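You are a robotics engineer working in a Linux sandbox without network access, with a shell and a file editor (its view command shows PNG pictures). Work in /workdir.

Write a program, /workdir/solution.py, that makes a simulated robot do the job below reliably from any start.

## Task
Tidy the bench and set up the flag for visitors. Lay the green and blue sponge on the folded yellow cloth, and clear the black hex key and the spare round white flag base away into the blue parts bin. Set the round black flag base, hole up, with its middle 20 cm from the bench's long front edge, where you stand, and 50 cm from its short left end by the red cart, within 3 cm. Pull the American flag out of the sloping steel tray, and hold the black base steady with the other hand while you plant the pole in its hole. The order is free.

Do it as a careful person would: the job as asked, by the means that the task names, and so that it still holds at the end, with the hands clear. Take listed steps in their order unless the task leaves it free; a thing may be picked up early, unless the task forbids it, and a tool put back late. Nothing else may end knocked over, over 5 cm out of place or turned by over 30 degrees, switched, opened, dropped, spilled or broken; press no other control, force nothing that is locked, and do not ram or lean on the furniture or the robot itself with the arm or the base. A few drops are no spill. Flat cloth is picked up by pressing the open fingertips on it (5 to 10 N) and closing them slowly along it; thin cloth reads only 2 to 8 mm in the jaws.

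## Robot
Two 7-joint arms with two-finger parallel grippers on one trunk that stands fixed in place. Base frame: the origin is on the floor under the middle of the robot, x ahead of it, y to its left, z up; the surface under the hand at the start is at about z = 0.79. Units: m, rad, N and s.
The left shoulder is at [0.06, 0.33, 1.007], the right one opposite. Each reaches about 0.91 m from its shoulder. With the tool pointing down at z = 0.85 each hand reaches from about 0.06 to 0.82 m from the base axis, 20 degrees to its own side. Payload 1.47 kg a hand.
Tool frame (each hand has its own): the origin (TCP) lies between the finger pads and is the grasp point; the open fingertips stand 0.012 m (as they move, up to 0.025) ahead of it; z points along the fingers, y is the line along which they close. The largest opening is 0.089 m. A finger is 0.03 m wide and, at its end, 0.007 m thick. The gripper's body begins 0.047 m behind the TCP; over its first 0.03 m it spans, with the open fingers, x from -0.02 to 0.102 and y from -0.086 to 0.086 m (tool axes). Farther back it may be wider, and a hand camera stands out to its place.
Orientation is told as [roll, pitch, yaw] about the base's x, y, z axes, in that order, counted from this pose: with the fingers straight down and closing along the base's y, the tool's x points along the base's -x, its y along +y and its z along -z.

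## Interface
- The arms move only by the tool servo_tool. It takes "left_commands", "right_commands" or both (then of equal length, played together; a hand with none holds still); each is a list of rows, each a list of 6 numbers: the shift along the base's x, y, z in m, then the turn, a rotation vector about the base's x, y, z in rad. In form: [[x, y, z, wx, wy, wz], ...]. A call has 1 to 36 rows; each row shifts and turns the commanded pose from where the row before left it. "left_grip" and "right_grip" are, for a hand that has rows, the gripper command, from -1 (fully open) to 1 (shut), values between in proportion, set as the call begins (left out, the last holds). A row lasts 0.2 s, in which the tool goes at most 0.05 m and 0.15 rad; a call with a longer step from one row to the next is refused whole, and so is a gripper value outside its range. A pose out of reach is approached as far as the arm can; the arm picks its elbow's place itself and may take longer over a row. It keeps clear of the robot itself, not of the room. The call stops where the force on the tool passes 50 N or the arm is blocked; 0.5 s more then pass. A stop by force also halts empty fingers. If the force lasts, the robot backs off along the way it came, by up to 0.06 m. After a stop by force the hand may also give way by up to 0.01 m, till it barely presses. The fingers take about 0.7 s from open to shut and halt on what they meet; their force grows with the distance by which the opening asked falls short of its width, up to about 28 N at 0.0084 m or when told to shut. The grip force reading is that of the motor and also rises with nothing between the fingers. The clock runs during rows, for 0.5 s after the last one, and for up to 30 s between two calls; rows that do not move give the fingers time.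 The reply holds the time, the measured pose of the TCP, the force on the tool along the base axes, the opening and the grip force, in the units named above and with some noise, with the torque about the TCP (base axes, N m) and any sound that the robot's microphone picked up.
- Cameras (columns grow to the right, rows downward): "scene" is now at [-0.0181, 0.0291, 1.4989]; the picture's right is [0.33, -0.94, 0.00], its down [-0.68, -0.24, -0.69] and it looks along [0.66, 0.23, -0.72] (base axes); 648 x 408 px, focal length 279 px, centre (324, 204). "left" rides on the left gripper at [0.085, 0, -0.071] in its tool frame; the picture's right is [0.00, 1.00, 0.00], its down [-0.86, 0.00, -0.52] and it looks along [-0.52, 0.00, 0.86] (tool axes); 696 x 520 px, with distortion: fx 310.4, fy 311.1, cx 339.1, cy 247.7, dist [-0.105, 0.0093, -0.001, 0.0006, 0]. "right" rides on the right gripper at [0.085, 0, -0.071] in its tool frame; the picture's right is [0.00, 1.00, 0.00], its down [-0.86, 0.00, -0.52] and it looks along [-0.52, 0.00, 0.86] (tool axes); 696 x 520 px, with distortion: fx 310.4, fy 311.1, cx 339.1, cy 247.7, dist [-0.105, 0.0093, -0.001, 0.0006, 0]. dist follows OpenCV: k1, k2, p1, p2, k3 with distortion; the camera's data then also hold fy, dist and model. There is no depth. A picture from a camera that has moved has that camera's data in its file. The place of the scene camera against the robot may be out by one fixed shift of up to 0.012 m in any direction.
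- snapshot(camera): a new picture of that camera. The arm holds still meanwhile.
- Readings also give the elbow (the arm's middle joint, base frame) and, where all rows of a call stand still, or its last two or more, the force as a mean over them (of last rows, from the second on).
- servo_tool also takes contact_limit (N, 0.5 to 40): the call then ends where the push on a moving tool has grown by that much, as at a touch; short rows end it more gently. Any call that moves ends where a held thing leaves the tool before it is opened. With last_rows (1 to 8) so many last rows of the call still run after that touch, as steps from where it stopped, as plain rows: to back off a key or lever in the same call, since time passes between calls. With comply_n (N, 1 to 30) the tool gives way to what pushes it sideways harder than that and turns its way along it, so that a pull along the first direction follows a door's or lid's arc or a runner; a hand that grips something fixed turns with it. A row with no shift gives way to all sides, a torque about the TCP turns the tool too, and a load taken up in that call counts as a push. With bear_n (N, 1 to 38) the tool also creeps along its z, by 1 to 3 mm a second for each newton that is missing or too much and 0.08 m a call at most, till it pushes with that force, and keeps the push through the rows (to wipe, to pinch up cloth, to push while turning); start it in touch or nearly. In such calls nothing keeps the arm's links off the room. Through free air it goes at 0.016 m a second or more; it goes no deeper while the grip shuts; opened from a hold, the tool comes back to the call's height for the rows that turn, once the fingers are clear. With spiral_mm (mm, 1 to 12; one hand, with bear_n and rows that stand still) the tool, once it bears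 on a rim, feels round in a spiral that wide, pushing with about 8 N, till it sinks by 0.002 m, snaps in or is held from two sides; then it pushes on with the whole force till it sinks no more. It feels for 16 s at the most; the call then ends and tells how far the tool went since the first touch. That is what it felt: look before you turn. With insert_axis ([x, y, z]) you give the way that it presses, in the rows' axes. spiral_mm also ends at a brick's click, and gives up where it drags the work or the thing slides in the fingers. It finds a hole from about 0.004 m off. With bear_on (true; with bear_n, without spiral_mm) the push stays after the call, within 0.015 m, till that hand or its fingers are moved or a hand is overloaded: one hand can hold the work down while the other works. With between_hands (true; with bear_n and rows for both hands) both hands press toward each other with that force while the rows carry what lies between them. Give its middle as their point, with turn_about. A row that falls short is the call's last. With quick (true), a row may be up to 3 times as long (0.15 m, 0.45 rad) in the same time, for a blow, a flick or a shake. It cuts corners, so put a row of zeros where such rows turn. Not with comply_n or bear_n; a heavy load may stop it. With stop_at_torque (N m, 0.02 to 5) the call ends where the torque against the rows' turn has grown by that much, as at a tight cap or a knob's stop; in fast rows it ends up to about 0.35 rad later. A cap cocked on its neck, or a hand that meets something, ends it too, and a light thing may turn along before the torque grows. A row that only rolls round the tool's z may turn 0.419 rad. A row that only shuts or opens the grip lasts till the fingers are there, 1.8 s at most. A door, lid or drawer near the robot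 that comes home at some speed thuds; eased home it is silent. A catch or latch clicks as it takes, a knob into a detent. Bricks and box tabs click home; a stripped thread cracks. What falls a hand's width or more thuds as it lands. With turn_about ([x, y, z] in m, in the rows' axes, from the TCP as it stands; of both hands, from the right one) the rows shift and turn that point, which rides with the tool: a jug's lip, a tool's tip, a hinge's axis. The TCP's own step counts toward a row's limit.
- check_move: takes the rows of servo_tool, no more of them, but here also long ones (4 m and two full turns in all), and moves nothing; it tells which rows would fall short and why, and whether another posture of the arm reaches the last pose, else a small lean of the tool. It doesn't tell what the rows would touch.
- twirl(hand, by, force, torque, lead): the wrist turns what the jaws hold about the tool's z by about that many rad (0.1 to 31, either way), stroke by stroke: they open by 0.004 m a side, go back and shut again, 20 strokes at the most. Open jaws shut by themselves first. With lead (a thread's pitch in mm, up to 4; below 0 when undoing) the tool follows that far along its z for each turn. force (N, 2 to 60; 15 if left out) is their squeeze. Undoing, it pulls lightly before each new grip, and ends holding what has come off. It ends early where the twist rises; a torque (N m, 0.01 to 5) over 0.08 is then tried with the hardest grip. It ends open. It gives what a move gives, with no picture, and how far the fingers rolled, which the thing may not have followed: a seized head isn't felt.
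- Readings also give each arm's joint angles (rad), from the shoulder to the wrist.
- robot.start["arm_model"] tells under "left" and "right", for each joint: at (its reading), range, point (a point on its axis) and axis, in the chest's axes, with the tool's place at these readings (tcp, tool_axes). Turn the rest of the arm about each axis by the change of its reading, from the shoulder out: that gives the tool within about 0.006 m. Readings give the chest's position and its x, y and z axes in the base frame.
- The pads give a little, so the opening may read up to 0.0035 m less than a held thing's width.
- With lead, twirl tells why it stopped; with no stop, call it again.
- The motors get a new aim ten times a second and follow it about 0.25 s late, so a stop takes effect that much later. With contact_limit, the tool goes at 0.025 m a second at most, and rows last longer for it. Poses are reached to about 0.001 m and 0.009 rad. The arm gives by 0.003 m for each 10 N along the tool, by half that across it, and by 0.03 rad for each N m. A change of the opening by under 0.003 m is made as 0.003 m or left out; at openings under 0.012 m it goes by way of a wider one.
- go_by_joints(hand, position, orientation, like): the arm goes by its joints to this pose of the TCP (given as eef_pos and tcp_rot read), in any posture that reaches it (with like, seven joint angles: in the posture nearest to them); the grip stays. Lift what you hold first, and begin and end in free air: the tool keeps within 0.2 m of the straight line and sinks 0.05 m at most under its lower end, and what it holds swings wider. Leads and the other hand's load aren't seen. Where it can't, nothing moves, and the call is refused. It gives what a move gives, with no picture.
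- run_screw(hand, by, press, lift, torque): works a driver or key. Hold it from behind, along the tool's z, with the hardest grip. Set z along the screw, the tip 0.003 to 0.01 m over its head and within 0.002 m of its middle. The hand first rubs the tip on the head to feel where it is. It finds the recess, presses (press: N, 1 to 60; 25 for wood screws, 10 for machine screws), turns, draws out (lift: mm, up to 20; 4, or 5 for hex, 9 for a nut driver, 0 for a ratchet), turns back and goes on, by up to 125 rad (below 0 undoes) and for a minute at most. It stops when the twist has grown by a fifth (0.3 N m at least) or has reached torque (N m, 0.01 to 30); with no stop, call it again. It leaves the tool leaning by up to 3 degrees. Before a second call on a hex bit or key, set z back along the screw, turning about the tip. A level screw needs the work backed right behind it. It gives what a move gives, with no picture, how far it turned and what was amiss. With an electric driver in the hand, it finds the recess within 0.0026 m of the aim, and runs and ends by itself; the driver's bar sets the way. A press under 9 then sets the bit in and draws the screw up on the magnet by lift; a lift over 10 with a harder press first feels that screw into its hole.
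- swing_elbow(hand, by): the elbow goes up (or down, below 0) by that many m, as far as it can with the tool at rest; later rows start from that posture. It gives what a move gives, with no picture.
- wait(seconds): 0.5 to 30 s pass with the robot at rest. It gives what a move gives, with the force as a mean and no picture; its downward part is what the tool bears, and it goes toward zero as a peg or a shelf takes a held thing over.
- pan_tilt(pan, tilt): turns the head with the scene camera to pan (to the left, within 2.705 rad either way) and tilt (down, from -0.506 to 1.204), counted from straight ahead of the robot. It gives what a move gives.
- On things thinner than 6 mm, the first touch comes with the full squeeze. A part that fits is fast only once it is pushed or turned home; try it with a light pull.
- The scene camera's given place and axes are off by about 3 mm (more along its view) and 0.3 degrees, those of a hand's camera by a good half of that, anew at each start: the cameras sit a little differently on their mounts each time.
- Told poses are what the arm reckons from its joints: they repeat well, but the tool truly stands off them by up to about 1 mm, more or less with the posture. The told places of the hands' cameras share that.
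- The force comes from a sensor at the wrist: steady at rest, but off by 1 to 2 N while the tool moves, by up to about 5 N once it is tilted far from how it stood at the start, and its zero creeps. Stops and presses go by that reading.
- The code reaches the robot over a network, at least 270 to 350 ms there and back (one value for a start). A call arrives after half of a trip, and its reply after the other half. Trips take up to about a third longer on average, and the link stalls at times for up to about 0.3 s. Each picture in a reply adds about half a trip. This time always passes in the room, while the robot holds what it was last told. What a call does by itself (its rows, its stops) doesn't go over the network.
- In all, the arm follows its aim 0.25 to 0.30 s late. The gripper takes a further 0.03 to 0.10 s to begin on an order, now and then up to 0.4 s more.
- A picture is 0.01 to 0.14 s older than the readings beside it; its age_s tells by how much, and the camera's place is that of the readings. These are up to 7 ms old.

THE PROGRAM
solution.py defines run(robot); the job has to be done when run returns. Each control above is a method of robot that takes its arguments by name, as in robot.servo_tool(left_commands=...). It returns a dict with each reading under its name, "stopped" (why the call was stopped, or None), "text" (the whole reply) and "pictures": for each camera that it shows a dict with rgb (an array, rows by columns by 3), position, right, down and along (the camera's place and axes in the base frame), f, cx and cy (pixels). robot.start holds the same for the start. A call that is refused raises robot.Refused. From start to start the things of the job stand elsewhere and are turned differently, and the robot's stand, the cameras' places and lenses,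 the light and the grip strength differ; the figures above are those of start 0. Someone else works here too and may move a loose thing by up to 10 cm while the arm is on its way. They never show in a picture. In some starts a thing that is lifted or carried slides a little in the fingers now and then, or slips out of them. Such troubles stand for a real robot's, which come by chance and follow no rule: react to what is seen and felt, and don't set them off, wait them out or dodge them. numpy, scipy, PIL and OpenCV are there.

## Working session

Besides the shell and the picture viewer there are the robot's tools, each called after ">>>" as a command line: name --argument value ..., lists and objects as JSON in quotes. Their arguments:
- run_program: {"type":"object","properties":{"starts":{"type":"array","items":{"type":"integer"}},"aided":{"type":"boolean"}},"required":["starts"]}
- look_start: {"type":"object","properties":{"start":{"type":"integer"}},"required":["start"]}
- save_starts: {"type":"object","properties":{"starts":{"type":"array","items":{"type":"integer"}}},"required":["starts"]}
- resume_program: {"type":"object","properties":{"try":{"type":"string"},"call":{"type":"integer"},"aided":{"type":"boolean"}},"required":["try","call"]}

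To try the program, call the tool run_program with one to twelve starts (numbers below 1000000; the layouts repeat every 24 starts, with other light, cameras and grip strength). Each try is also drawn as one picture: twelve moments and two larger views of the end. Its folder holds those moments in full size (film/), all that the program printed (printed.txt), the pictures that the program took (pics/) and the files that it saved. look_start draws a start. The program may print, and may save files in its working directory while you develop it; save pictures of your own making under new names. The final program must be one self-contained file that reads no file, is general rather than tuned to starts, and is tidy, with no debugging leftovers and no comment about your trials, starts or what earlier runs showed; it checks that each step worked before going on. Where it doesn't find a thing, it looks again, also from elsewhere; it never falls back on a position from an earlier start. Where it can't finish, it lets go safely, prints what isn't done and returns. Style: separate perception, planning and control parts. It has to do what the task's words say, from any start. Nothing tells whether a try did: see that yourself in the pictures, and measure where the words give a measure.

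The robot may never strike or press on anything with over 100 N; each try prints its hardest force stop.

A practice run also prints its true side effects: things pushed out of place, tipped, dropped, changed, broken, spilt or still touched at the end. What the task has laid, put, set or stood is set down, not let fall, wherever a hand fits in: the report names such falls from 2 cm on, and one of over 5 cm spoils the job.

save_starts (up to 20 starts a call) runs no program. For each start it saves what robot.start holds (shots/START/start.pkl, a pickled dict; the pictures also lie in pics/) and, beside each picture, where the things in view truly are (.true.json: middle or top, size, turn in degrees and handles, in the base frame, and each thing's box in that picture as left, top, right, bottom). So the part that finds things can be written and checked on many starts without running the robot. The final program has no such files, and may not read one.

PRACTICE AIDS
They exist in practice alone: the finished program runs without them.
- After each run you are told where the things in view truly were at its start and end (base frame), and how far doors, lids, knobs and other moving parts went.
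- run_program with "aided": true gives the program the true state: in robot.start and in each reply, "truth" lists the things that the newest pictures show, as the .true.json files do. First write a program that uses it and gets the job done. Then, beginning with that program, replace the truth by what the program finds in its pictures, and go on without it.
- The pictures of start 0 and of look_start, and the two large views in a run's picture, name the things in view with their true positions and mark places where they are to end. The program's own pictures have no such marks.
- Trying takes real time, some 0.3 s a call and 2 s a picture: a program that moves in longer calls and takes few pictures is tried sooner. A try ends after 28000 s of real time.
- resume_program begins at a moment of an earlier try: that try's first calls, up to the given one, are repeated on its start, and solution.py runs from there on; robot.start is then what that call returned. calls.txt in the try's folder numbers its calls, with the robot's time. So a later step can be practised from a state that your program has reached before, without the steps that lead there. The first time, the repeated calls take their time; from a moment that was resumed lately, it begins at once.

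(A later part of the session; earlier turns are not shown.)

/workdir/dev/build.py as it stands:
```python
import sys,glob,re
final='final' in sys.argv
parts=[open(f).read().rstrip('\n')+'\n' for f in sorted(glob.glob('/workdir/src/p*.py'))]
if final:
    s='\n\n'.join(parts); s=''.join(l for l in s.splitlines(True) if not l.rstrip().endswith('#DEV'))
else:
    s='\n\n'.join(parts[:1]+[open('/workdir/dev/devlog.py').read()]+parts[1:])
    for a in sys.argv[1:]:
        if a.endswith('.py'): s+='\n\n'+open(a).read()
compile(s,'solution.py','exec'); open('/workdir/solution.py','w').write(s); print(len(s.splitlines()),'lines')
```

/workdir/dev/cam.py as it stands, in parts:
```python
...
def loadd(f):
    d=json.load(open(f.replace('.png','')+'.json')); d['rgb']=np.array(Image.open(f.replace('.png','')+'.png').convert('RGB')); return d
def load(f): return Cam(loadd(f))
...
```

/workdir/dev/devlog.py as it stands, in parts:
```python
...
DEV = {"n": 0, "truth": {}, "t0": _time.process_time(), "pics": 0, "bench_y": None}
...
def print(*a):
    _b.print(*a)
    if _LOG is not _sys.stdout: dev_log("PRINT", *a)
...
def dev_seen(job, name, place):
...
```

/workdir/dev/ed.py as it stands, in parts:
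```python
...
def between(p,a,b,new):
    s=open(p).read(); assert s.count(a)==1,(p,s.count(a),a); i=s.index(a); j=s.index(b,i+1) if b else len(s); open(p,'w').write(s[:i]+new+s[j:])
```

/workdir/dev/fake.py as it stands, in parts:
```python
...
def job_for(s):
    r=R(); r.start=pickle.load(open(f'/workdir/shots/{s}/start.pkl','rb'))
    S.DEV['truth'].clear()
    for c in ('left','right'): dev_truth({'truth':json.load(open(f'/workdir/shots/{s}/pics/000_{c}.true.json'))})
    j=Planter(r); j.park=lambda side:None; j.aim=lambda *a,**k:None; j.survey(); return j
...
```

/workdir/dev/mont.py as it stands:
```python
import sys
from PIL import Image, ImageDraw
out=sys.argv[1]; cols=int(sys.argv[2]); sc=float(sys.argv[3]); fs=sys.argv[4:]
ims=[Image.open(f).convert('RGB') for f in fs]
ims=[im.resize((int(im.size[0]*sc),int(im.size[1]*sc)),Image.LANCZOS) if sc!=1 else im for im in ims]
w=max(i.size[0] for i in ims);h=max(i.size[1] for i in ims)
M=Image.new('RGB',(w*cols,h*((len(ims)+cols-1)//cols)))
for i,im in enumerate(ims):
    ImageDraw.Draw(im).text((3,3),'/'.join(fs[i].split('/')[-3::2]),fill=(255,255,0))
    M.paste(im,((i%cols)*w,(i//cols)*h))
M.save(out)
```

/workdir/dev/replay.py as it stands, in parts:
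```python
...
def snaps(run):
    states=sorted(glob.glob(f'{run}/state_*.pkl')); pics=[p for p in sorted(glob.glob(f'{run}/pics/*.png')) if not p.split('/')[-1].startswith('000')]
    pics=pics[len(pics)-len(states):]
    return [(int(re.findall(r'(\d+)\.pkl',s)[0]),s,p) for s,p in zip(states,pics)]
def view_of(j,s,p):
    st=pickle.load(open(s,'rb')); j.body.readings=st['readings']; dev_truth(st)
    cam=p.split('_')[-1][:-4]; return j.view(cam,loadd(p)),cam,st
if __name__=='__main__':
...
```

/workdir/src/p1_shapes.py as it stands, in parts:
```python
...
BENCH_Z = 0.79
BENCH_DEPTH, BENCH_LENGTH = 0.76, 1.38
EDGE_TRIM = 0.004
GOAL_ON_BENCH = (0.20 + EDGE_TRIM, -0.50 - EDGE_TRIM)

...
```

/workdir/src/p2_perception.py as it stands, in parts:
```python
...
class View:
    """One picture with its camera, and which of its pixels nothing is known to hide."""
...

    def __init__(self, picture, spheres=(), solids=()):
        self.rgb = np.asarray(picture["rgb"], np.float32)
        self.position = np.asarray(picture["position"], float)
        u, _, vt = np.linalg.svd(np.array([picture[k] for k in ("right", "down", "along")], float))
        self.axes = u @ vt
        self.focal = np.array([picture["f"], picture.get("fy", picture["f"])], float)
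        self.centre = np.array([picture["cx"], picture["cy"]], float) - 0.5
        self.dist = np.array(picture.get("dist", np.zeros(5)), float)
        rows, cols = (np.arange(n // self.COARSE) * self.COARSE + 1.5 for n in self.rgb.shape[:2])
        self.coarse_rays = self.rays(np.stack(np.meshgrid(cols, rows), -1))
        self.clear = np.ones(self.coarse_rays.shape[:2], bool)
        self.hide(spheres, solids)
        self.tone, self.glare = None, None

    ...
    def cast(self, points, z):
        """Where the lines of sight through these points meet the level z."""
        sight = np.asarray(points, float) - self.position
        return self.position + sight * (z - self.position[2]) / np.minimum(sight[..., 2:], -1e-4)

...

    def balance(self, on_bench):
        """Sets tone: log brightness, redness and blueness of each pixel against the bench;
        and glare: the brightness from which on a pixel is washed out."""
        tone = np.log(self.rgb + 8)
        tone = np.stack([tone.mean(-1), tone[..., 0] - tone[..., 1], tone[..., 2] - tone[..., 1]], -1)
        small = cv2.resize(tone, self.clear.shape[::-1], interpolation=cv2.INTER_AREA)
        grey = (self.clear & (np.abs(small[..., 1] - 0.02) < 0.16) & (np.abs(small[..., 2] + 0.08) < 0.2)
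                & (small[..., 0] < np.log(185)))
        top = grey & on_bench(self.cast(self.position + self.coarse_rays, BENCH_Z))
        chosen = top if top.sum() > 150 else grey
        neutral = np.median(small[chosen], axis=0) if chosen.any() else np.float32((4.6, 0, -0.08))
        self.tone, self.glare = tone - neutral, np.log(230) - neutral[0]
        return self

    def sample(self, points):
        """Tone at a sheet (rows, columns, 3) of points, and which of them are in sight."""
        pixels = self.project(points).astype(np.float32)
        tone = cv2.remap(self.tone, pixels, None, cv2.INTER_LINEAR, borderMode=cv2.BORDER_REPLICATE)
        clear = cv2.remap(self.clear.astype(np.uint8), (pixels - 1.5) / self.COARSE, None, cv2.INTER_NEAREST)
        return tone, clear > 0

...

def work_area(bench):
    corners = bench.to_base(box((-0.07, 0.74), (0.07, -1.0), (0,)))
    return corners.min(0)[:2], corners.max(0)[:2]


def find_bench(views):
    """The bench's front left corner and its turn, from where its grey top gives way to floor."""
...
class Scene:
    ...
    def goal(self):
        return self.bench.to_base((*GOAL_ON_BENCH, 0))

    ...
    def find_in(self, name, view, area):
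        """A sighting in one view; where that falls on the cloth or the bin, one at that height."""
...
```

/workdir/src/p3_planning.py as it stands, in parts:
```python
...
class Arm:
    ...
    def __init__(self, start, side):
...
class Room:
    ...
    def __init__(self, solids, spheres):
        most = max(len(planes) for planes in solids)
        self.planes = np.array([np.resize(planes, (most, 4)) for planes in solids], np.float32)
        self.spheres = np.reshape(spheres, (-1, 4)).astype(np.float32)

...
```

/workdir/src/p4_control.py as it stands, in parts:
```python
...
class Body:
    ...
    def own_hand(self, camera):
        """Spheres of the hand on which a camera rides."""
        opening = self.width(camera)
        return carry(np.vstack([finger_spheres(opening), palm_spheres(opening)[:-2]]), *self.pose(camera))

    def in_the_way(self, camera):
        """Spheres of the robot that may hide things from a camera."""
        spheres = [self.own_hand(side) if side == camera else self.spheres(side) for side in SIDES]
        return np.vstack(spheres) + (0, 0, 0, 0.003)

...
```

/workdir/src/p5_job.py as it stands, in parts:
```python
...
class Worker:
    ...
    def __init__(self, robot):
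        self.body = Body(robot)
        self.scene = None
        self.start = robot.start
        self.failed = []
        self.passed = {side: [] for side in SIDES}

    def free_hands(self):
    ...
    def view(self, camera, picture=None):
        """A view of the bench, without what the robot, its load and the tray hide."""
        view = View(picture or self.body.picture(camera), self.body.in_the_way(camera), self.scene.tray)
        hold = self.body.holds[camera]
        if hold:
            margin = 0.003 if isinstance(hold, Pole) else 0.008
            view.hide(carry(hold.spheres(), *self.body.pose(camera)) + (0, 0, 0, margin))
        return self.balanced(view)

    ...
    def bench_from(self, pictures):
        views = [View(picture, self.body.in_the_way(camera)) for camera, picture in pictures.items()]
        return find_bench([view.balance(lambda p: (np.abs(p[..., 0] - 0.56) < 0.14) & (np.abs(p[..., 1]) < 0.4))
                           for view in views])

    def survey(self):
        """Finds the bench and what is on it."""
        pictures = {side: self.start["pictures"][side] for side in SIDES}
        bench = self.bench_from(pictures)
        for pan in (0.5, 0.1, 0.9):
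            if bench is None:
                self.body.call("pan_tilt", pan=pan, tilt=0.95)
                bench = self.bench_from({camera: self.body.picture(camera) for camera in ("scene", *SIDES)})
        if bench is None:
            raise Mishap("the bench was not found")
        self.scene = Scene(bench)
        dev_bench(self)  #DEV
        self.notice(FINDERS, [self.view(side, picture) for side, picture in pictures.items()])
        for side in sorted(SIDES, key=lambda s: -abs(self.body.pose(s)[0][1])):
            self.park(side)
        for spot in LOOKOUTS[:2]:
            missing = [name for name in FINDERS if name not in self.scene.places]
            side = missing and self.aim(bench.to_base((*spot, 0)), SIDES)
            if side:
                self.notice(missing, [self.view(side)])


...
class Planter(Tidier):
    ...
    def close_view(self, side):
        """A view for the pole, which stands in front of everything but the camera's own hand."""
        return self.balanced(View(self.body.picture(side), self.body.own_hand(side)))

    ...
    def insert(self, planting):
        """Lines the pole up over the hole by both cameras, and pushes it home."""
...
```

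```bash
cd /workdir; python3 - <<'E'
import sys; sys.path.insert(0,'dev'); from ed import *
sub(P1,'''GOAL_ON_BENCH =''','''BENCH_COLOUR = np.array([1.04, 1.0, 0.88])
GOAL_ON_BENCH =''')
sub(P2,'''    def __init__(self, picture, spheres=(), solids=()):
        self.rgb = np.asarray(picture["rgb"], np.float32)
''','''    def __init__(self, picture, spheres=(), solids=(), gains=1.0):
        rgb = np.float32(picture["rgb"] * gains)
        self.rgb = np.minimum(np.where(picture["rgb"] > 250, rgb.max(-1, keepdims=True), rgb), 255)
''')
between(P2,'''    def balance(self, on_bench):''','''    def sample(self, points):''','''    def coarse(self, layers):
        return cv2.resize(layers, self.clear.shape[::-1], interpolation=cv2.INTER_AREA)

    def shows(self, on_bench):
        """Which coarse pixels have a clear line of sight to the bench."""
        return self.clear & on_bench(self.cast(self.position + self.coarse_rays, BENCH_Z))

    def gains(self, on_bench):
        """The gains that undo the camera's colour cast: they give the bench's commonest colour its true value."""
        colours = self.coarse(self.rgb)[self.shows(on_bench)] + 1
        if len(colours) < 50:
            return 1.0
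        colours = (colours / colours[:, 1:2])[::1 + len(colours) // 500]
        alike = np.abs(colours[:, None] / colours - 1).max(2) < 0.03
        return BENCH_COLOUR / np.median(colours[alike[np.argmax(alike.sum(1))]], axis=0)

    def balance(self, on_bench):
        """Sets tone: log brightness, redness and blueness of each pixel against the bench;
        and glare: the brightness from which on a pixel is washed out."""
        tone = np.log(self.rgb + 8)
        tone = np.stack([tone.mean(-1), tone[..., 0] - tone[..., 1], tone[..., 2] - tone[..., 1]], -1)
        small = self.coarse(tone)
        grey = (self.clear & (np.abs(small[..., 1] - 0.02) < 0.16) & (np.abs(small[..., 2] + 0.08) < 0.2)
                & (small[..., 0] < np.log(185)))
        top = grey & self.shows(on_bench)
        chosen = top if top.sum() > 150 else grey
        neutral = np.median(small[chosen], axis=0) if chosen.any() else np.float32((4.6, 0.04, -0.12))
        self.tone, self.glare = tone - neutral, np.log(230) - neutral[0]
        return self

''')
sub(P2,'''def work_area(bench):''','''def in_front(points):
    """Where the bench's top is, however the robot stands at it."""
    return (np.abs(points[..., 0] - 0.56) < 0.14) & (np.abs(points[..., 1]) < 0.4)


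def work_area(bench):''')
sub(P5,'''        self.start = robot.start
''','''        self.start = robot.start
        self.gains = {camera: View(picture, self.body.in_the_way(camera)).gains(in_front)
                      for camera, picture in self.start["pictures"].items()}
''')
sub(P5,'''        view = View(picture or self.body.picture(camera), self.body.in_the_way(camera), self.scene.tray)
''','''        picture = picture or self.body.picture(camera)
        view = View(picture, self.body.in_the_way(camera), self.scene.tray, self.gains[camera])
''')
between(P5,'''        views = [View(picture, self.body.in_the_way(camera)) for''','''    def survey(self):''','''        return find_bench([View(picture, self.body.in_the_way(camera), gains=self.gains[camera]).balance(in_front)
                           for camera, picture in pictures.items()])

''')
sub(P5,'''View(self.body.picture(side), self.body.own_hand(side)))''','''View(self.body.picture(side), self.body.own_hand(side), gains=self.gains[side]))''')
E
python3 dev/build.py
cat > dev/t_all.py <<'E'
# the survey from the start pictures on all saved starts
import sys,os; os.environ['DEVOUT']='1'
sys.path.insert(0,'/workdir/dev'); from fake import *
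from builtins import print
L=[]
S.dev_log=lambda *a:L.append(a)
starts=sorted(map(int,os.listdir('/workdir/shots')))[int(sys.argv[1])::2]
for s in starts:
    L.clear()
    try: j=job_for(s)
    except Exception as e: print(s,'FAIL',e); continue
    tb=[u for u in json.load(open(f'shots/{s}/pics/000_left.true.json'))['things'] if u['name']=='demo bench'][0]['top']
    out=f"{s:3d} {s%24:2d} goal {np.round((j.scene.goal()[:2]-[tb[0]-.175,tb[1]+.185])*1e3)} g {j.gains['left'][[0,2]].round(2)} {j.gains['right'][[0,2]].round(2)}"
    for a in L:
        if a[0]=='seen':
            if a[2] is None: out+=f' | {a[1]} NONE'
            else:
                e=a[5].split(']')[0][5:].split(); out+=f" | {a[1]} {a[3].split()[-1]}"+(f" e{np.hypot(*map(float,e)):.0f}" if e else '')
    print(out,flush=True)
E
(python3 dev/t_all.py 0 > /tmp/a0.txt 2>&1 &); time python3 dev/t_all.py 1 > /tmp/a1.txt 2>&1; sleep 10; cat /tmp/a0.txt /tmp/a1.txt | sort -k2,2n -k1,1n
```

```text
2669 lines
  0  0 goal [-2.  2.] g [1.04 0.95] [1.05 0.92] | bin 0.94 e1 | cloth 0.95 e7 | block 0.62 | scale 0.91 | sponge 0.95 e2 | white 1.00 e2 | black 1.00 e2 | key 1.00 e3
120  0 goal [-2.  3.] g [1. 1.] [1.   0.99] | bin 0.93 e1 | cloth 0.94 e4 | block 0.61 | scale 0.91 | sponge 0.97 e2 | white 1.00 e2 | black 0.67 e2 | key 1.00 e4
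144  0 goal [-2.  6.] g [0.99 1.03] [0.94 1.04] | bin 0.95 e1 | cloth 0.94 e4 | block 0.56 | scale 0.90 | sponge 0.97 e1 | white 1.00 e2 | black 1.00 e4 | key NONE
168  0 goal [-4.  9.] g [0.96 1.04] [0.97 1.04] | bin 0.95 e2 | cloth 0.94 e2 | block 0.79 | scale 0.91 | sponge 0.96 e1 | white 1.00 e5 | black 0.84 e3 | key 0.99 e7
192  0 goal [-1.  5.] g [0.96 1.02] [1.01 1.02] | bin 0.95 e3 | cloth 0.94 e2 | block 0.74 | scale 0.90 | sponge 0.96 e4 | white 1.00 e2 | black 1.00 e1 | key 0.98 e5
216  0 goal [-1.  9.] g [1.01 1.04] [1.   1.03] | bin 0.95 e3 | cloth 0.95 e1 | block 0.63 | scale 0.91 | sponge 0.97 e5 | white NONE | black 0.88 e2 | key 0.97 e1
240  0 goal [1. 7.] g [0.94 1.07] [0.94 1.05] | bin 0.95 e3 | cloth 0.95 e3 | block 0.58 | scale 0.91 | sponge 0.97 e1 | white 0.99 e3 | black 0.92 e3 | key 1.00 e4
264  0 goal [-1.  5.] g [0.97 1.04] [0.98 1.02] | bin 0.93 e2 | cloth 0.95 e4 | block 0.62 | scale 0.90 | sponge 0.96 e6 | white 1.00 e6 | black 0.87 e9 | key 0.95 e4
  1  1 goal [0. 4.] g [0.93 1.03] [0.92 1.03] | bin 0.97 e3 | cloth 0.94 e6 | block 0.56 | scale 0.92 | sponge 0.96 e3 | white 1.00 e2 | black 1.00 e4 | key 1.00 e5
121  1 goal [-1.  7.] g [0.93 1.04] [0.9  1.07] | bin 0.97 e1 | cloth 0.94 e3 | block 0.72 | scale 0.91 | sponge 0.97 e2 | white 1.00 e2 | black 0.94 e6 | key 1.00 e5
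145  1 goal [0. 9.] g [0.99 0.98] [1.02 0.96] | bin 0.95 e2 | cloth 0.94 e2 | block 0.58 | scale 0.91 | sponge 0.97 e4 | white 1.00 e3 | black 0.88 e5 | key 1.00 e3
169  1 goal [-1.  9.] g [1.01 0.96] [0.98 0.97] | bin 0.95 e4 | cloth 0.94 e3 | block 0.74 | scale 0.92 | sponge 0.96 e3 | white 0.90 e2 | black 0.74 e3 | key 0.93 e4
193  1 goal [-2.  9.] g [1.05 0.96] [0.98 0.97] | bin 0.97 e1 | cloth 0.94 e4 | block 0.67 | scale 0.90 | sponge 0.94 e7 | white 0.98 e3 | black 0.89 e1 | key 0.89 e2
217  1 goal [-3.  9.] g [0.98 1.  ] [1.03 0.97] | bin 0.95 e0 | cloth 0.94 e4 | block 0.74 | scale 0.90 | sponge 0.96 e3 | white 0.98 e2 | black 0.97 e7 | key 1.00 e6
241  1 goal [1. 6.] g [1.   1.04] [1.02 1.04] | bin 0.96 e3 | cloth 0.94 e2 | block 0.84 | scale 0.90 | sponge 0.96 e3 | white 1.00 e1 | black 0.92 e1 | key 1.00 e3
265  1 goal [-2.  5.] g [0.94 1.05] [0.97 1.01] | bin 0.96 e4 | cloth 0.94 e3 | block 0.48 | scale 0.91 | sponge 0.96 e3 | white 1.00 e2 | black 0.91 e2 | key 0.99 e3
  2  2 goal [-3.  5.] g [0.97 1.02] [0.97 1.02] | bin 0.95 e2 | cloth 0.94 e8 | block 0.84 | scale 0.75 | sponge 0.97 e3 | white 1.00 e5 | black 1.00 e6 | key 1.00 e7
122  2 goal [-3.  5.] g [1.02 1.03] [1.04 1.03] | bin 0.94 e2 | cloth 0.94 e3 | block 0.83 | scale 0.85 | sponge 0.95 e5 | white 0.80 e3 | black 0.99 e3 | key 0.88 e4
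146  2 goal [-1.  5.] g [0.99 1.03] [0.95 1.04] | bin 0.95 e1 | cloth 0.94 e7 | block 0.83 | scale 0.71 | sponge 0.96 e2 | white 1.00 e1 | black 1.00 e5 | key 1.00 e4
170  2 goal [0. 4.] g [0.95 1.02] [1.02 0.98] | bin 0.95 e2 | cloth 0.94 e5 | block 0.84 | scale 0.79 | sponge 0.97 e2 | white 1.00 e0 | black 0.99 e2 | key 1.00 e3
194  2 goal [2. 4.] g [0.96 1.03] [0.96 1.02] | bin 0.96 e5 | cloth 0.94 e4 | block 0.84 | scale 0.75 | sponge 0.97 e2 | white 1.00 e2 | black 0.99 e4 | key 0.98 e3
218  2 goal [2. 7.] g [0.94 1.03] [0.91 1.03] | bin 0.94 e8 | cloth 0.92 e2 | block 0.82 | scale 0.90 | sponge 0.96 e11 | white 1.00 e5 | black 1.00 e3 | key 0.98 e2
242  2 goal [1. 7.] g [0.98 1.01] [0.97 0.99] | bin 0.95 e5 | cloth 0.93 e4 | block 0.79 | scale 0.89 | sponge 0.95 e6 | white 1.00 e5 | black 0.93 e3 | key 0.90 e3
266  2 goal [-1.  3.] g [1.03 0.97] [1.06 0.95] | bin 0.95 e2 | cloth 0.93 e9 | block 0.84 | scale 0.74 | sponge 0.95 e3 | white 0.98 e2 | black 0.89 e3 | key 0.92 e9
  3  3 goal [-1.  6.] g [0.96 1.03] [0.97 1.  ] | bin 0.98 e3 | cloth 0.95 e8 | block 0.86 | scale 0.83 | sponge 0.96 e4 | white 1.00 e2 | black 0.98 e5 | key 1.00 e5
123  3 goal [-4.  8.] g [1.05 0.93] [1.09 0.91] | bin 0.94 e3 | cloth 0.95 e7 | block 0.88 | scale 0.93 | sponge 0.95 e3 | white 1.00 e2 | black 1.00 e5 | key 1.00 e3
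147  3 goal [-3.  5.] g [0.93 1.04] [0.98 1.  ] | bin 0.96 e2 | cloth 0.95 e5 | block 0.56 | scale 0.90 | sponge 0.95 e4 | white 1.00 e2 | black 0.95 e2 | key 1.00 e4
171  3 goal [-1.  6.] g [0.99 1.02] [0.99 1.  ] | bin 0.97 e3 | cloth 0.95 e7 | block 0.66 | scale 0.87 | sponge 0.95 e4 | white 1.00 e2 | black 0.98 e1 | key 1.00 e2
195  3 goal [-0.  7.] g [0.92 1.06] [0.92 1.04] | bin 0.95 e2 | cloth 0.95 e5 | block 0.54 | scale 0.90 | sponge 0.96 e3 | white 1.00 e2 | black 0.96 e3 | key 1.00 e3
219  3 goal [1. 5.] g [0.96 1.07] [0.92 1.06] | bin 0.97 e3 | cloth 0.95 e4 | block 0.64 | scale 0.90 | sponge 0.96 e4 | white 1.00 e4 | black 0.84 e10 | key 0.99 e6
243  3 goal [-1.  3.] g [1.01 0.99] [0.99 0.97] | bin 0.94 e1 | cloth 0.96 e5 | block 0.59 | scale 0.91 | sponge 0.96 e3 | white 1.00 e2 | black 1.00 e2 | key 1.00 e2
267  3 goal [1. 7.] g [0.95 1.02] [0.99 1.02] | bin 0.96 e3 | cloth 0.95 e4 | block 0.73 | scale 0.91 | sponge 0.94 e4 | white NONE | black 0.95 e2 | key 1.00 e3
  4  4 goal [0. 3.] g [0.99 1.04] [0.99 1.04] | bin 0.94 e8 | cloth 0.91 e3 | block 0.82 | scale NONE | sponge 0.97 e11 | white 1.00 e6 | black 0.84 e4 | key NONE
100  4 goal [1. 5.] g [0.96 1.02] [0.63 1.29] | bin 0.95 e4 | cloth 0.95 e5 | block 0.89 | scale 0.81 | sponge 0.97 e1 | white 1.00 e1 | black 0.78 e3 | key 0.98 e4
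124  4 goal [-1.  5.] g [1.   0.95] [1.05 0.94] | bin 0.94 e8 | cloth 0.95 e4 | block 0.84 | scale 0.86 | sponge 0.93 e5 | white 1.00 e2 | black 0.93 e3 | key 1.00 e5
148  4 goal [-5.  5.] g [0.94 1.07] [0.96 1.07] | bin 0.94 e3 | cloth 0.96 e8 | block 0.84 | scale NONE | sponge 0.96 e1 | white 0.81 e5 | black 0.93 e7 | key 1.00 e9
172  4 goal [3. 9.] g [0.97 1.02] [0.96 1.01] | bin 0.94 e4 | cloth 0.93 e3 | block 0.78 | scale NONE | sponge 0.97 e12 | white 0.82 e3 | black 0.87 e2 | key 0.99 e1
196  4 goal [-1.  1.] g [1.01 1.01] [1.11 0.98] | bin 0.93 e4 | cloth 0.95 e6 | block 0.81 | scale 0.72 | sponge 0.97 e5 | white 0.90 e3 | black 0.80 e3 | key 1.00 e7
220  4 goal [ 3. 11.] g [1.   0.96] [1.   0.98] | bin 0.93 e8 | cloth 0.96 e5 | block 0.84 | scale 0.69 | sponge 0.95 e3 | white 0.92 e3 | black 0.87 e7 | key 1.00 e6
244  4 goal [2. 9.] g [1.01 1.  ] [0.93 1.04] | bin 0.95 e7 | cloth 0.92 e3 | block 0.76 | scale NONE | sponge 0.98 e7 | white 0.92 e8 | black 0.83 e4 | key 1.00 e3
268  4 goal [0. 5.] g [1.03 0.97] [0.98 0.98] | bin 0.94 e5 | cloth 0.95 e3 | block 0.83 | scale 0.86 | sponge 0.94 e8 | white 0.70 e2 | black 0.88 e4 | key 1.00 e4
  5  5 goal [3. 5.] g [0.98 1.01] [1.02 0.97] | bin 0.94 e4 | cloth 0.94 e7 | block 0.90 | scale NONE | sponge 0.97 e3 | white 1.00 e0 | black 1.00 e4 | key 0.93 e3
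125  5 goal [2. 3.] g [1.01 1.  ] [1.01 1.  ] | bin 0.95 e4 | cloth 0.93 e8 | block 0.87 | scale NONE | sponge 0.98 e3 | white 1.00 e2 | black 1.00 e1 | key 0.96 e4
149  5 goal [1. 7.] g [1.01 1.  ] [0.98 1.01] | bin 0.94 e8 | cloth 0.92 e7 | block 0.87 | scale 0.84 | sponge 0.97 e5 | white 0.98 e7 | black 0.96 e3 | key 0.90 e2
173  5 goal [3. 7.] g [0.91 1.07] [0.92 1.01] | bin 0.94 e3 | cloth 0.92 e6 | block 0.83 | scale NONE | sponge 0.97 e8 | white 1.00 e2 | black 1.00 e2 | key 1.00 e1
197  5 goal [ 1. 11.] g [0.96 1.05] [1.   1.05] | bin 0.94 e4 | cloth 0.92 e5 | block 0.88 | scale 0.87 | sponge 0.97 e8 | white 0.85 e6 | black 0.99 e2 | key 0.97 e3
221  5 goal [2. 5.] g [0.97 1.08] [0.97 1.07] | bin 0.94 e5 | cloth 0.93 e9 | block 0.83 | scale 0.91 | sponge 0.97 e7 | white 1.00 e4 | black 0.93 e2 | key 0.94 e3
245  5 goal [3. 5.] g [0.97 1.  ] [1. 1.] | bin 0.94 e3 | cloth 0.92 e8 | block 0.85 | scale NONE | sponge 0.97 e14 | white 1.00 e4 | black 0.95 e6 | key NONE
269  5 goal [-1. 15.] g [0.99 0.98] [0.98 1.01] | bin 0.94 e6 | cloth 0.92 e3 | block 0.73 | scale NONE | sponge 0.97 e8 | white 0.85 e9 | black 0.97 e4 | key 0.93 e7
  6  6 goal [-4.  3.] g [1.01 0.96] [0.98 0.98] | bin 0.95 e2 | cloth 0.96 e7 | block 0.86 | scale 0.82 | sponge 0.97 e3 | white 1.00 e3 | black 0.99 e4 | key 1.00 e6
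126  6 goal [-2.  5.] g [0.96 1.  ] [0.98 0.98] | bin 0.95 e6 | cloth 0.96 e4 | block 0.64 | scale 0.80 | sponge 0.97 e1 | white 0.88 e5 | black 0.86 e4 | key 1.00 e3
150  6 goal [1. 6.] g [0.99 1.  ] [1.   0.97] | bin 0.95 e7 | cloth 0.95 e7 | block 0.52 | scale 0.88 | sponge 0.94 e5 | white 1.00 e8 | black 0.86 e5 | key 1.00 e3
174  6 goal [0. 5.] g [1.02 0.95] [0.98 0.96] | bin 0.96 e3 | cloth 0.95 e9 | block 0.68 | scale 0.87 | sponge 0.95 e9 | white 1.00 e1 | black 0.92 e3 | key 1.00 e4
198  6 goal [-1. 15.] g [1.07 0.92] [1.03 0.95] | bin 0.96 e3 | cloth 0.96 e11 | block 0.80 | scale 0.86 | sponge 0.96 e5 | white 0.96 e8 | black 1.00 e6 | key 1.00 e8
222  6 goal [-3.  6.] g [1.03 0.97] [1.03 0.98] | bin 0.95 e4 | cloth 0.96 e3 | block 0.48 | scale 0.80 | sponge 0.96 e3 | white 0.98 e7 | black 0.90 e7 | key 1.00 e3
246  6 goal [-1.  3.] g [0.99 0.98] [0.99 0.97] | bin 0.95 e5 | cloth 0.96 e9 | block 0.58 | scale NONE | sponge 0.97 e2 | white 0.99 e3 | black 0.76 e5 | key 1.00 e5
270  6 goal [-3.  9.] g [1.01 0.98] [0.98 0.96] | bin 0.94 e1 | cloth 0.96 e7 | block 0.84 | scale 0.82 | sponge 0.95 e7 | white 0.93 e9 | black 0.96 e4 | key 1.00 e5
  7  7 goal [ 3. 11.] g [1.06 0.91] [1.01 0.91] | bin 0.96 e4 | cloth 0.96 e2 | block 0.51 | scale 0.83 | sponge 0.94 e2 | white 0.96 e2 | black 0.81 e5 | key 1.00 e3
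127  7 goal [-1.  9.] g [1.04 0.96] [0.98 0.97] | bin 0.96 e3 | cloth 0.96 e1 | block 0.84 | scale 0.82 | sponge 0.94 e3 | white 0.99 e3 | black 0.74 e1 | key 0.85 e1
151  7 goal [-1.  5.] g [1.   0.99] [1.   0.97] | bin 0.95 e1 | cloth 0.96 e5 | block 0.86 | scale 0.81 | sponge 0.95 e1 | white 0.96 e2 | black 0.94 e4 | key 0.99 e5
175  7 goal [-2.  3.] g [1.19 0.88] [1.04 0.94] | bin 0.96 e4 | cloth 0.96 e9 | block 0.82 | scale 0.80 | sponge 0.95 e2 | white 1.00 e1 | black 0.87 e5 | key 0.99 e8
199  7 goal [-2.  9.] g [0.95 0.99] [1.03 1.01] | bin 0.96 e1 | cloth 0.96 e4 | block NONE | scale 0.83 | sponge 0.95 e0 | white 0.79 e2 | black 0.93 e3 | key NONE
223  7 goal [-2.  5.] g [1.01 0.97] [0.98 0.98] | bin 0.96 e0 | cloth 0.96 e5 | block 0.76 | scale 0.90 | sponge 0.95 e4 | white 0.99 e5 | black 0.92 e3 | key 1.00 e3
247  7 goal [-2.  6.] g [1.05 0.93] [1.2  0.87] | bin 0.96 e2 | cloth 0.96 e3 | block 0.87 | scale 0.86 | sponge 0.96 e5 | white 1.00 e3 | black 0.94 e3 | key 1.00 e4
  8  8 goal [-2.  5.] g [0.96 1.  ] [0.97 1.02] | bin 0.95 e0 | cloth 0.95 e1 | block 0.58 | scale 0.89 | sponge 0.96 e1 | white 1.00 e4 | black 0.99 e1 | key NONE
128  8 goal [-1.  5.] g [1.   0.98] [0.98 0.97] | bin 0.94 e6 | cloth 0.92 e6 | block 0.61 | scale 0.81 | sponge NONE | white 1.00 e2 | black 0.97 e3 | key 1.00 e4
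152  8 goal [-2.  3.] g [1.03 0.96] [1.01 0.97] | bin 0.95 e1 | cloth 0.95 e1 | block 0.85 | scale 0.90 | sponge 0.96 e3 | white 1.00 e4 | black 1.00 e4 | key 0.97 e5
176  8 goal [0. 7.] g [0.96 1.04] [0.96 1.04] | bin 0.96 e1 | cloth 0.94 e1 | block 0.59 | scale 0.87 | sponge 0.96 e2 | white 1.00 e3 | black 0.97 e4 | key 1.00 e2
200  8 goal [-3.  7.] g [1.04 0.97] [0.96 1.01] | bin 0.94 e2 | cloth 0.94 e3 | block 0.85 | scale 0.91 | sponge 0.95 e3 | white 1.00 e2 | black 1.00 e6 | key NONE
224  8 goal [-2.  8.] g [1.   0.99] [1.   0.97] | bin 0.95 e1 | cloth 0.95 e1 | block 0.68 | scale 0.88 | sponge 0.97 e2 | white 1.00 e2 | black 0.96 e2 | key 0.98 e2
248  8 goal [-2.  4.] g [0.96 1.02] [0.97 1.01] | bin 0.94 e3 | cloth 0.95 e5 | block 0.63 | scale 0.90 | sponge 0.96 e5 | white 1.00 e4 | black 1.00 e9 | key NONE
  9  9 goal [-1.  7.] g [0.98 1.01] [1. 1.] | bin 0.94 e3 | cloth 0.96 e3 | block 0.63 | scale 0.90 | sponge 0.97 e5 | white 1.00 e1 | black 0.95 e3 | key 1.00 e3
129  9 goal [-2.  6.] g [1.   0.97] [1.03 0.96] | bin 0.95 e3 | cloth 0.97 e7 | block 0.86 | scale 0.80 | sponge 0.97 e3 | white 1.00 e3 | black 1.00 e2 | key 0.99 e7
153  9 goal [-1.  7.] g [1.04 0.98] [0.95 1.03] | bin 0.95 e1 | cloth 0.96 e2 | block 0.80 | scale 0.88 | sponge 0.97 e5 | white 1.00 e3 | black 0.90 e4 | key 1.00 e2
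177  9 goal [3. 3.] g [1.02 0.96] [1.04 0.95] | bin 0.95 e4 | cloth 0.96 e7 | block 0.65 | scale 0.90 | sponge 0.97 e6 | white 1.00 e4 | black 0.89 e1 | key 1.00 e6
201  9 goal [-1.  3.] g [0.97 1.04] [0.99 1.03] | bin 0.95 e5 | cloth 0.96 e10 | block 0.81 | scale 0.85 | sponge 0.96 e5 | white 0.99 e4 | black 1.00 e5 | key 0.98 e2
225  9 goal [3. 5.] g [0.99 0.99] [0.98 0.99] | bin 0.94 e4 | cloth 0.96 e7 | block 0.55 | scale 0.89 | sponge 0.97 e5 | white 1.00 e2 | black 1.00 e1 | key 1.00 e2
249  9 goal [-1.  6.] g [0.98 1.  ] [0.97 1.01] | bin 0.95 e3 | cloth 0.95 e2 | block 0.87 | scale 0.85 | sponge 0.97 e3 | white 1.00 e2 | black 0.98 e2 | key 1.00 e3
 10 10 goal [-0.  4.] g [1. 1.] [1.02 0.98] | bin 0.93 e3 | cloth 0.94 e4 | block 0.62 | scale 0.81 | sponge 0.96 e6 | white 0.90 e5 | black 0.80 e2 | key 0.99 e2
130 10 goal [1. 7.] g [1.03 0.99] [0.98 0.99] | bin 0.94 e6 | cloth 0.93 e4 | block 0.83 | scale 0.90 | sponge 0.94 e3 | white 0.94 e3 | black 0.88 e4 | key 1.00 e4
154 10 goal [-4.  7.] g [1.03 1.01] [1.01 1.01] | bin 0.95 e2 | cloth 0.94 e4 | block 0.74 | scale 0.91 | sponge 0.97 e6 | white NONE | black 0.99 e2 | key 1.00 e8
178 10 goal [-1.  4.] g [1.04 0.95] [0.96 1.  ] | bin 0.94 e3 | cloth 0.94 e0 | block 0.55 | scale 0.92 | sponge 0.97 e2 | white NONE | black 0.97 e3 | key 0.96 e4
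202 10 goal [-1.  9.] g [1.01 0.99] [0.96 1.05] | bin 0.94 e4 | cloth 0.94 e2 | block 0.62 | scale 0.91 | sponge 0.97 e2 | white NONE | black 0.90 e3 | key 0.98 e7
226 10 goal [-0.  4.] g [0.97 0.99] [0.97 1.01] | bin 0.94 e5 | cloth 0.93 e3 | block 0.71 | scale 0.90 | sponge 0.96 e5 | white 0.70 e6 | black 0.91 e2 | key 1.00 e3
250 10 goal [1. 7.] g [0.96 1.1 ] [0.96 1.07] | bin 0.94 e7 | cloth 0.94 e2 | block 0.50 | scale 0.85 | sponge 0.97 e1 | white NONE | black 0.89 e4 | key 1.00 e4
 11 11 goal [-3.  9.] g [1.03 0.98] [1.01 0.99] | bin 0.96 e4 | cloth 0.93 e7 | block 0.86 | scale 0.90 | sponge 0.95 e2 | white 0.91 e1 | black 1.00 e2 | key 0.96 e3
131 11 goal [-0.  6.] g [0.99 0.97] [0.93 1.03] | bin 0.97 e1 | cloth 0.95 e3 | block 0.84 | scale 0.90 | sponge 0.96 e3 | white 1.00 e2 | black 0.95 e1 | key 1.00 e1
155 11 goal [-1.  7.] g [1.   0.99] [1. 1.] | bin 0.96 e2 | cloth 0.94 e4 | block 0.80 | scale 0.91 | sponge 0.96 e2 | white 1.00 e5 | black 0.96 e6 | key 1.00 e7
179 11 goal [1. 8.] g [0.98 1.02] [0.96 1.01] | bin 0.96 e1 | cloth 0.94 e2 | block 0.82 | scale NONE | sponge 0.95 e4 | white 0.85 e4 | black 0.99 e4 | key 0.94 e5
203 11 goal [-1.  5.] g [0.94 1.03] [0.95 1.01] | bin 0.96 e2 | cloth 0.93 e3 | block 0.58 | scale 0.91 | sponge 0.97 e3 | white 1.00 e1 | black 1.00 e3 | key 1.00 e4
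227 11 goal [-3.  5.] g [0.91 1.06] [0.95 1.02] | bin 0.96 e1 | cloth 0.94 e9 | block 0.47 | scale 0.90 | sponge 0.97 e8 | white 1.00 e6 | black 0.88 e9 | key 1.00 e12
251 11 goal [-1.  5.] g [1.01 0.99] [0.97 1.02] | bin 0.96 e3 | cloth 0.94 e5 | block 0.54 | scale 0.90 | sponge 0.96 e1 | white 1.00 e3 | black 1.00 e3 | key 1.00 e5
real	4m1.048s
user	3m47.451s
sys	0m9.673s
```

```bash
cd /workdir; python3 - <<'E'
import sys; sys.path.insert(0,'dev'); from ed import *
sub(P1,'''EDGE_TRIM = 0.004
''','''EDGE_TRIM = np.array([0.005, -0.009])
''')
sub(P1,'(0.20 + EDGE_TRIM, -0.50 - EDGE_TRIM)','(0.20, -0.50) + EDGE_TRIM')
sub('/workdir/dev/replay.py','''    cam=p.split('_')[-1][:-4]; return''','''    cam=p.split('_')[-1][:-4]; p0=p.rsplit('/',1)[0]+f'/000_{cam}.png'
    if getattr(j,'_p0',None)!=p0: j._p0=p0; j.gains[cam]=View(loadd(p0)).gains(in_front)
    return''')
E
python3 dev/build.py; cat > /tmp/t.py <<'E'
import sys,os; os.environ['DEVOUT']='1'
sys.path.insert(0,'/workdir/dev'); from replay import *
j=job_for(100); j.scene.places={k:v for k,v in j.scene.places.items() if k in('bin','cloth','block','scale')}
for n,s,p in snaps('runs/044_start100'):
    if 120<=n<=153:
        v,cam,st=view_of(j,s,p); S.DEV['n']=n; dev_seen(j,'black',j.scene.find_in('black',v,work_area(j.scene.bench)))
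        if n==120: from PIL import Image; Image.fromarray(v.rgb.astype(np.uint8)).save('/tmp/c.png')
E
python3 /tmp/t.py | tail -14; python3 dev/mont.py /tmp/m.png 2 1.0 /tmp/c.png runs/044_start100/pics/160_right.png runs/044_start107/pics/$(ls runs/044_start107/pics | grep "left.png" | sed -n 20p)  runs/044_start107/pics/$(ls runs/044_start107/pics | grep "right.png" | sed -n 8p)
```

```text
2669 lines
[125] seen black [0.5635 0.1805 0.79  ] yaw 0 q 0.61 None err [1.5 0.5] tyaw 144.0 tilt 0
[128] seen black [0.564  0.1803 0.79  ] yaw 0 q 0.88 None err [2.  0.3] tyaw 144.0 tilt 0
[130] seen black [0.5635 0.1813 0.79  ] yaw 0 q 0.47 None err [1.5 1.3] tyaw 144.0 tilt 0
[133] seen black [0.8303 0.3348 0.79  ] yaw 0 q 0.35 None err [268.2 154.8] tyaw 144.0 tilt 0
[135] seen black [ 0.656  -0.1127  0.79  ] yaw 0 q 0.30 None err [  94.  -292.7] tyaw 144.0 tilt 0
[137] seen black [0.564  0.1803 0.79  ] yaw 0 q 0.62 None err [2.  0.3] tyaw 144.0 tilt 0
[139] seen black [0.563  0.1798 0.79  ] yaw 0 q 0.35 None err [ 1.  -0.2] tyaw 144.0 tilt 0
[141] seen black [0.5648 0.1798 0.79  ] yaw 0 q 0.55 None err [ 2.8 -0.2] tyaw 144.0 tilt 0
[143] seen black [0.5625 0.1745 0.79  ] yaw 0 q 0.41 None err [ 0.5 -5.5] tyaw 144.0 tilt 0
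[145] seen black [0.565  0.1785 0.79  ] yaw 0 q 0.50 None err [ 3.  -1.5] tyaw 144.0 tilt 0
[147] seen black [0.5633 0.1833 0.79  ] yaw 0 q 0.32 None err [1.2 3.3] tyaw 144.0 tilt 0
[149] seen black [0.5633 0.1798 0.79  ] yaw 0 q 0.94 None err [ 1.2 -0.2] tyaw 144.0 tilt 0
[151] seen black [0.5635 0.1788 0.79  ] yaw 0 q 0.99 None err [ 1.5 -1.2] tyaw 144.0 tilt 0
[153] seen black [ 0.3893 -0.2777  0.79  ] yaw 0 q 0.14 None err [-172.8 -457.7] tyaw 144.0 tilt 0
```

View /tmp/m.png

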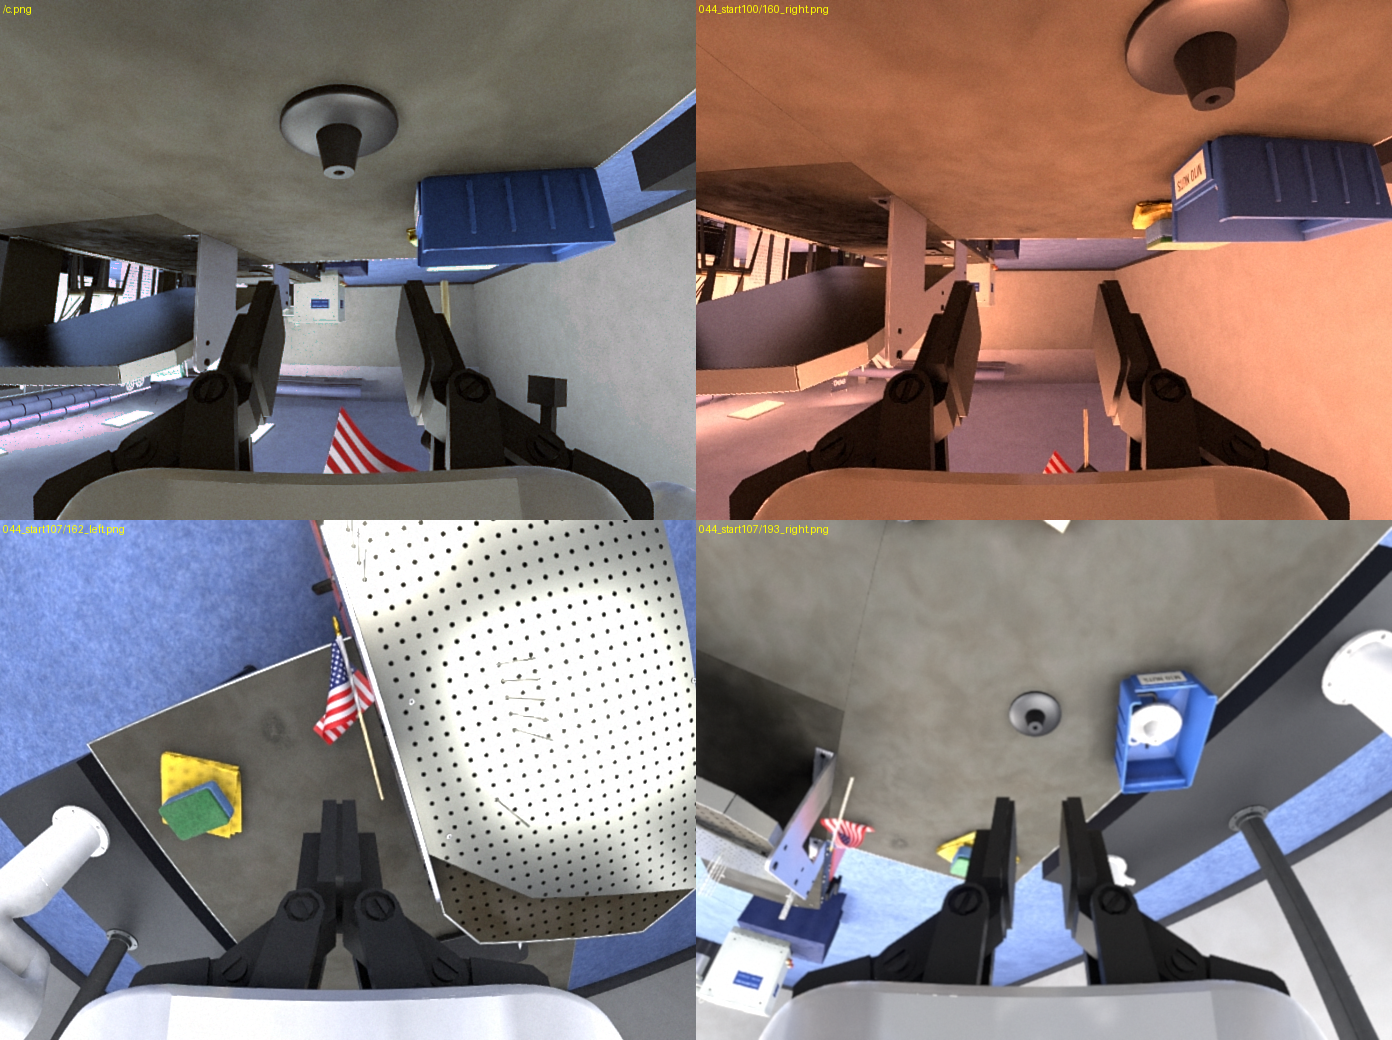

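```bash
cd /workdir; python3 /tmp/t.py | grep "^\[12[03]"; echo "at steadying:"; for f in runs/03[1-9]*/log.txt runs/04*/log.txt; do grep -A12 "PLAN plant" $f | grep -E "(seen|rate) black" | head -1 | sed -E 's/.*q ([0-9.]+) .*/\1/; s/.*seen black //'; done | sort | tr '\n' ' '; echo; echo rates; cat runs/03[1-9]*/log.txt runs/04*/log.txt | grep "rate black" | awk '{printf "%.2f\n",$NF}' | sort | tr '\n' ' '; echo; echo seen; cat runs/03[1-9]*/log.txt runs/04*/log.txt | grep "seen black" | sed -E 's/.*q ([0-9.]+) .*/\1/; s/.*seen black //' | sort | uniq -c | awk '{printf "%s:%s ",$2,$1}'; for n in white key sponge bin cloth; do echo; echo rate $n;  cat runs/03[1-9]*/log.txt runs/04*/log.txt | grep "rate $n" | awk '{printf "%.2f\n",$NF}' | sort | uniq -c | awk '{printf "%s:%s ",$2,$1}'; done
```

```text
[120] seen black [0.563  0.1788 0.79  ] yaw 0 q 0.67 None err [ 1.  -1.2] tyaw 144.0 tilt 0
[123] seen black [0.564  0.1803 0.79  ] yaw 0 q 0.68 None err [2.  0.3] tyaw 144.0 tilt 0
at steadying:
0.62 0.64 0.69 0.70 0.71 0.75 0.76 0.77 0.78 0.80 0.80 0.81 0.81 0.81 0.82 0.83 0.83 0.83 0.83 0.84 0.84 0.85 0.85 0.86 0.86 0.87 0.87 0.87 0.88 0.88 0.88 0.88 0.88 0.88 0.89 0.90 0.90 0.90 0.90 0.91 0.91 0.91 None None None None None None None None None None 
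rates
0.00 0.11 0.38 0.42 0.42 0.42 0.44 0.47 0.49 0.50 0.51 0.51 0.58 0.58 0.60 0.61 0.62 0.63 0.63 0.63 0.67 0.68 0.70 0.70 0.71 0.72 0.72 0.73 0.74 0.75 0.75 0.75 0.75 0.76 0.78 0.79 0.79 0.79 0.79 0.80 0.80 0.80 0.80 0.81 0.81 0.83 0.83 0.83 0.83 0.84 0.84 0.84 0.85 0.85 0.87 0.88 0.89 0.90 0.92 0.97 0.98 1.00 1.00 1.00 1.00 1.00 1.00 
seen
0.62:2 0.63:1 0.64:2 0.69:1 0.70:1 0.71:1 0.73:3 0.74:4 0.75:2 0.76:3 0.77:4 0.78:3 0.79:2 0.80:2 0.81:7 0.82:1 0.83:12 0.84:6 0.85:7 0.86:5 0.87:7 0.88:11 0.89:5 0.90:11 0.91:12 0.92:9 0.93:6 0.94:7 0.95:15 0.96:14 0.97:11 0.98:18 0.99:14 1.00:60 None:138 
rate white
0.00:2 0.48:1 0.51:1 0.52:1 0.57:1 0.58:2 0.60:1 0.61:2 0.63:2 0.65:2 0.66:2 0.68:1 0.70:3 0.71:4 0.72:3 0.73:1 0.74:1 0.75:2 0.77:2 0.78:9 0.79:7 0.80:3 0.81:2 0.82:3 0.83:3 0.84:8 0.85:2 0.86:5 0.87:1 0.88:4 0.90:2 0.91:9 0.92:1 0.94:3 0.96:2 0.97:1 0.99:1 
rate key
-0.01:1 -0.07:1 -0.14:1 -0.15:1 -0.28:1 0.05:1 0.09:1 0.10:1 0.44:1 0.50:1 0.52:1 0.54:1 0.61:1 0.64:3 0.68:1 0.74:1 0.78:1 0.79:1 0.80:1 0.82:1 0.83:1 0.85:1 0.86:1 0.88:1 0.90:2 0.92:1 0.93:1 0.94:1 0.95:2 0.96:2 0.97:1 0.98:2 0.99:1 1.00:25 
rate sponge
0.89:1 0.91:2 0.92:6 0.93:3 0.94:11 0.95:24 0.96:17 0.97:23 0.98:6 0.99:2 
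rate bin
0.67:1 0.74:1 0.76:2 0.77:2 0.80:1 0.81:1 0.82:2 0.83:5 0.84:6 0.85:3 0.86:8 0.87:13 0.88:26 0.89:15 0.90:19 0.91:23 0.92:36 0.93:44 0.94:29 0.95:18 0.96:18 0.97:14 0.98:6 
rate cloth
0.69:1 0.70:1 0.78:1 0.80:2 0.81:3 0.82:3 0.83:6 0.84:9 0.85:2 0.86:6 0.87:6 0.88:17 0.89:8 0.90:6 0.91:13 0.92:4 0.93:6 0.94:2 0.95:1 0.96:3 0.97:1 
```

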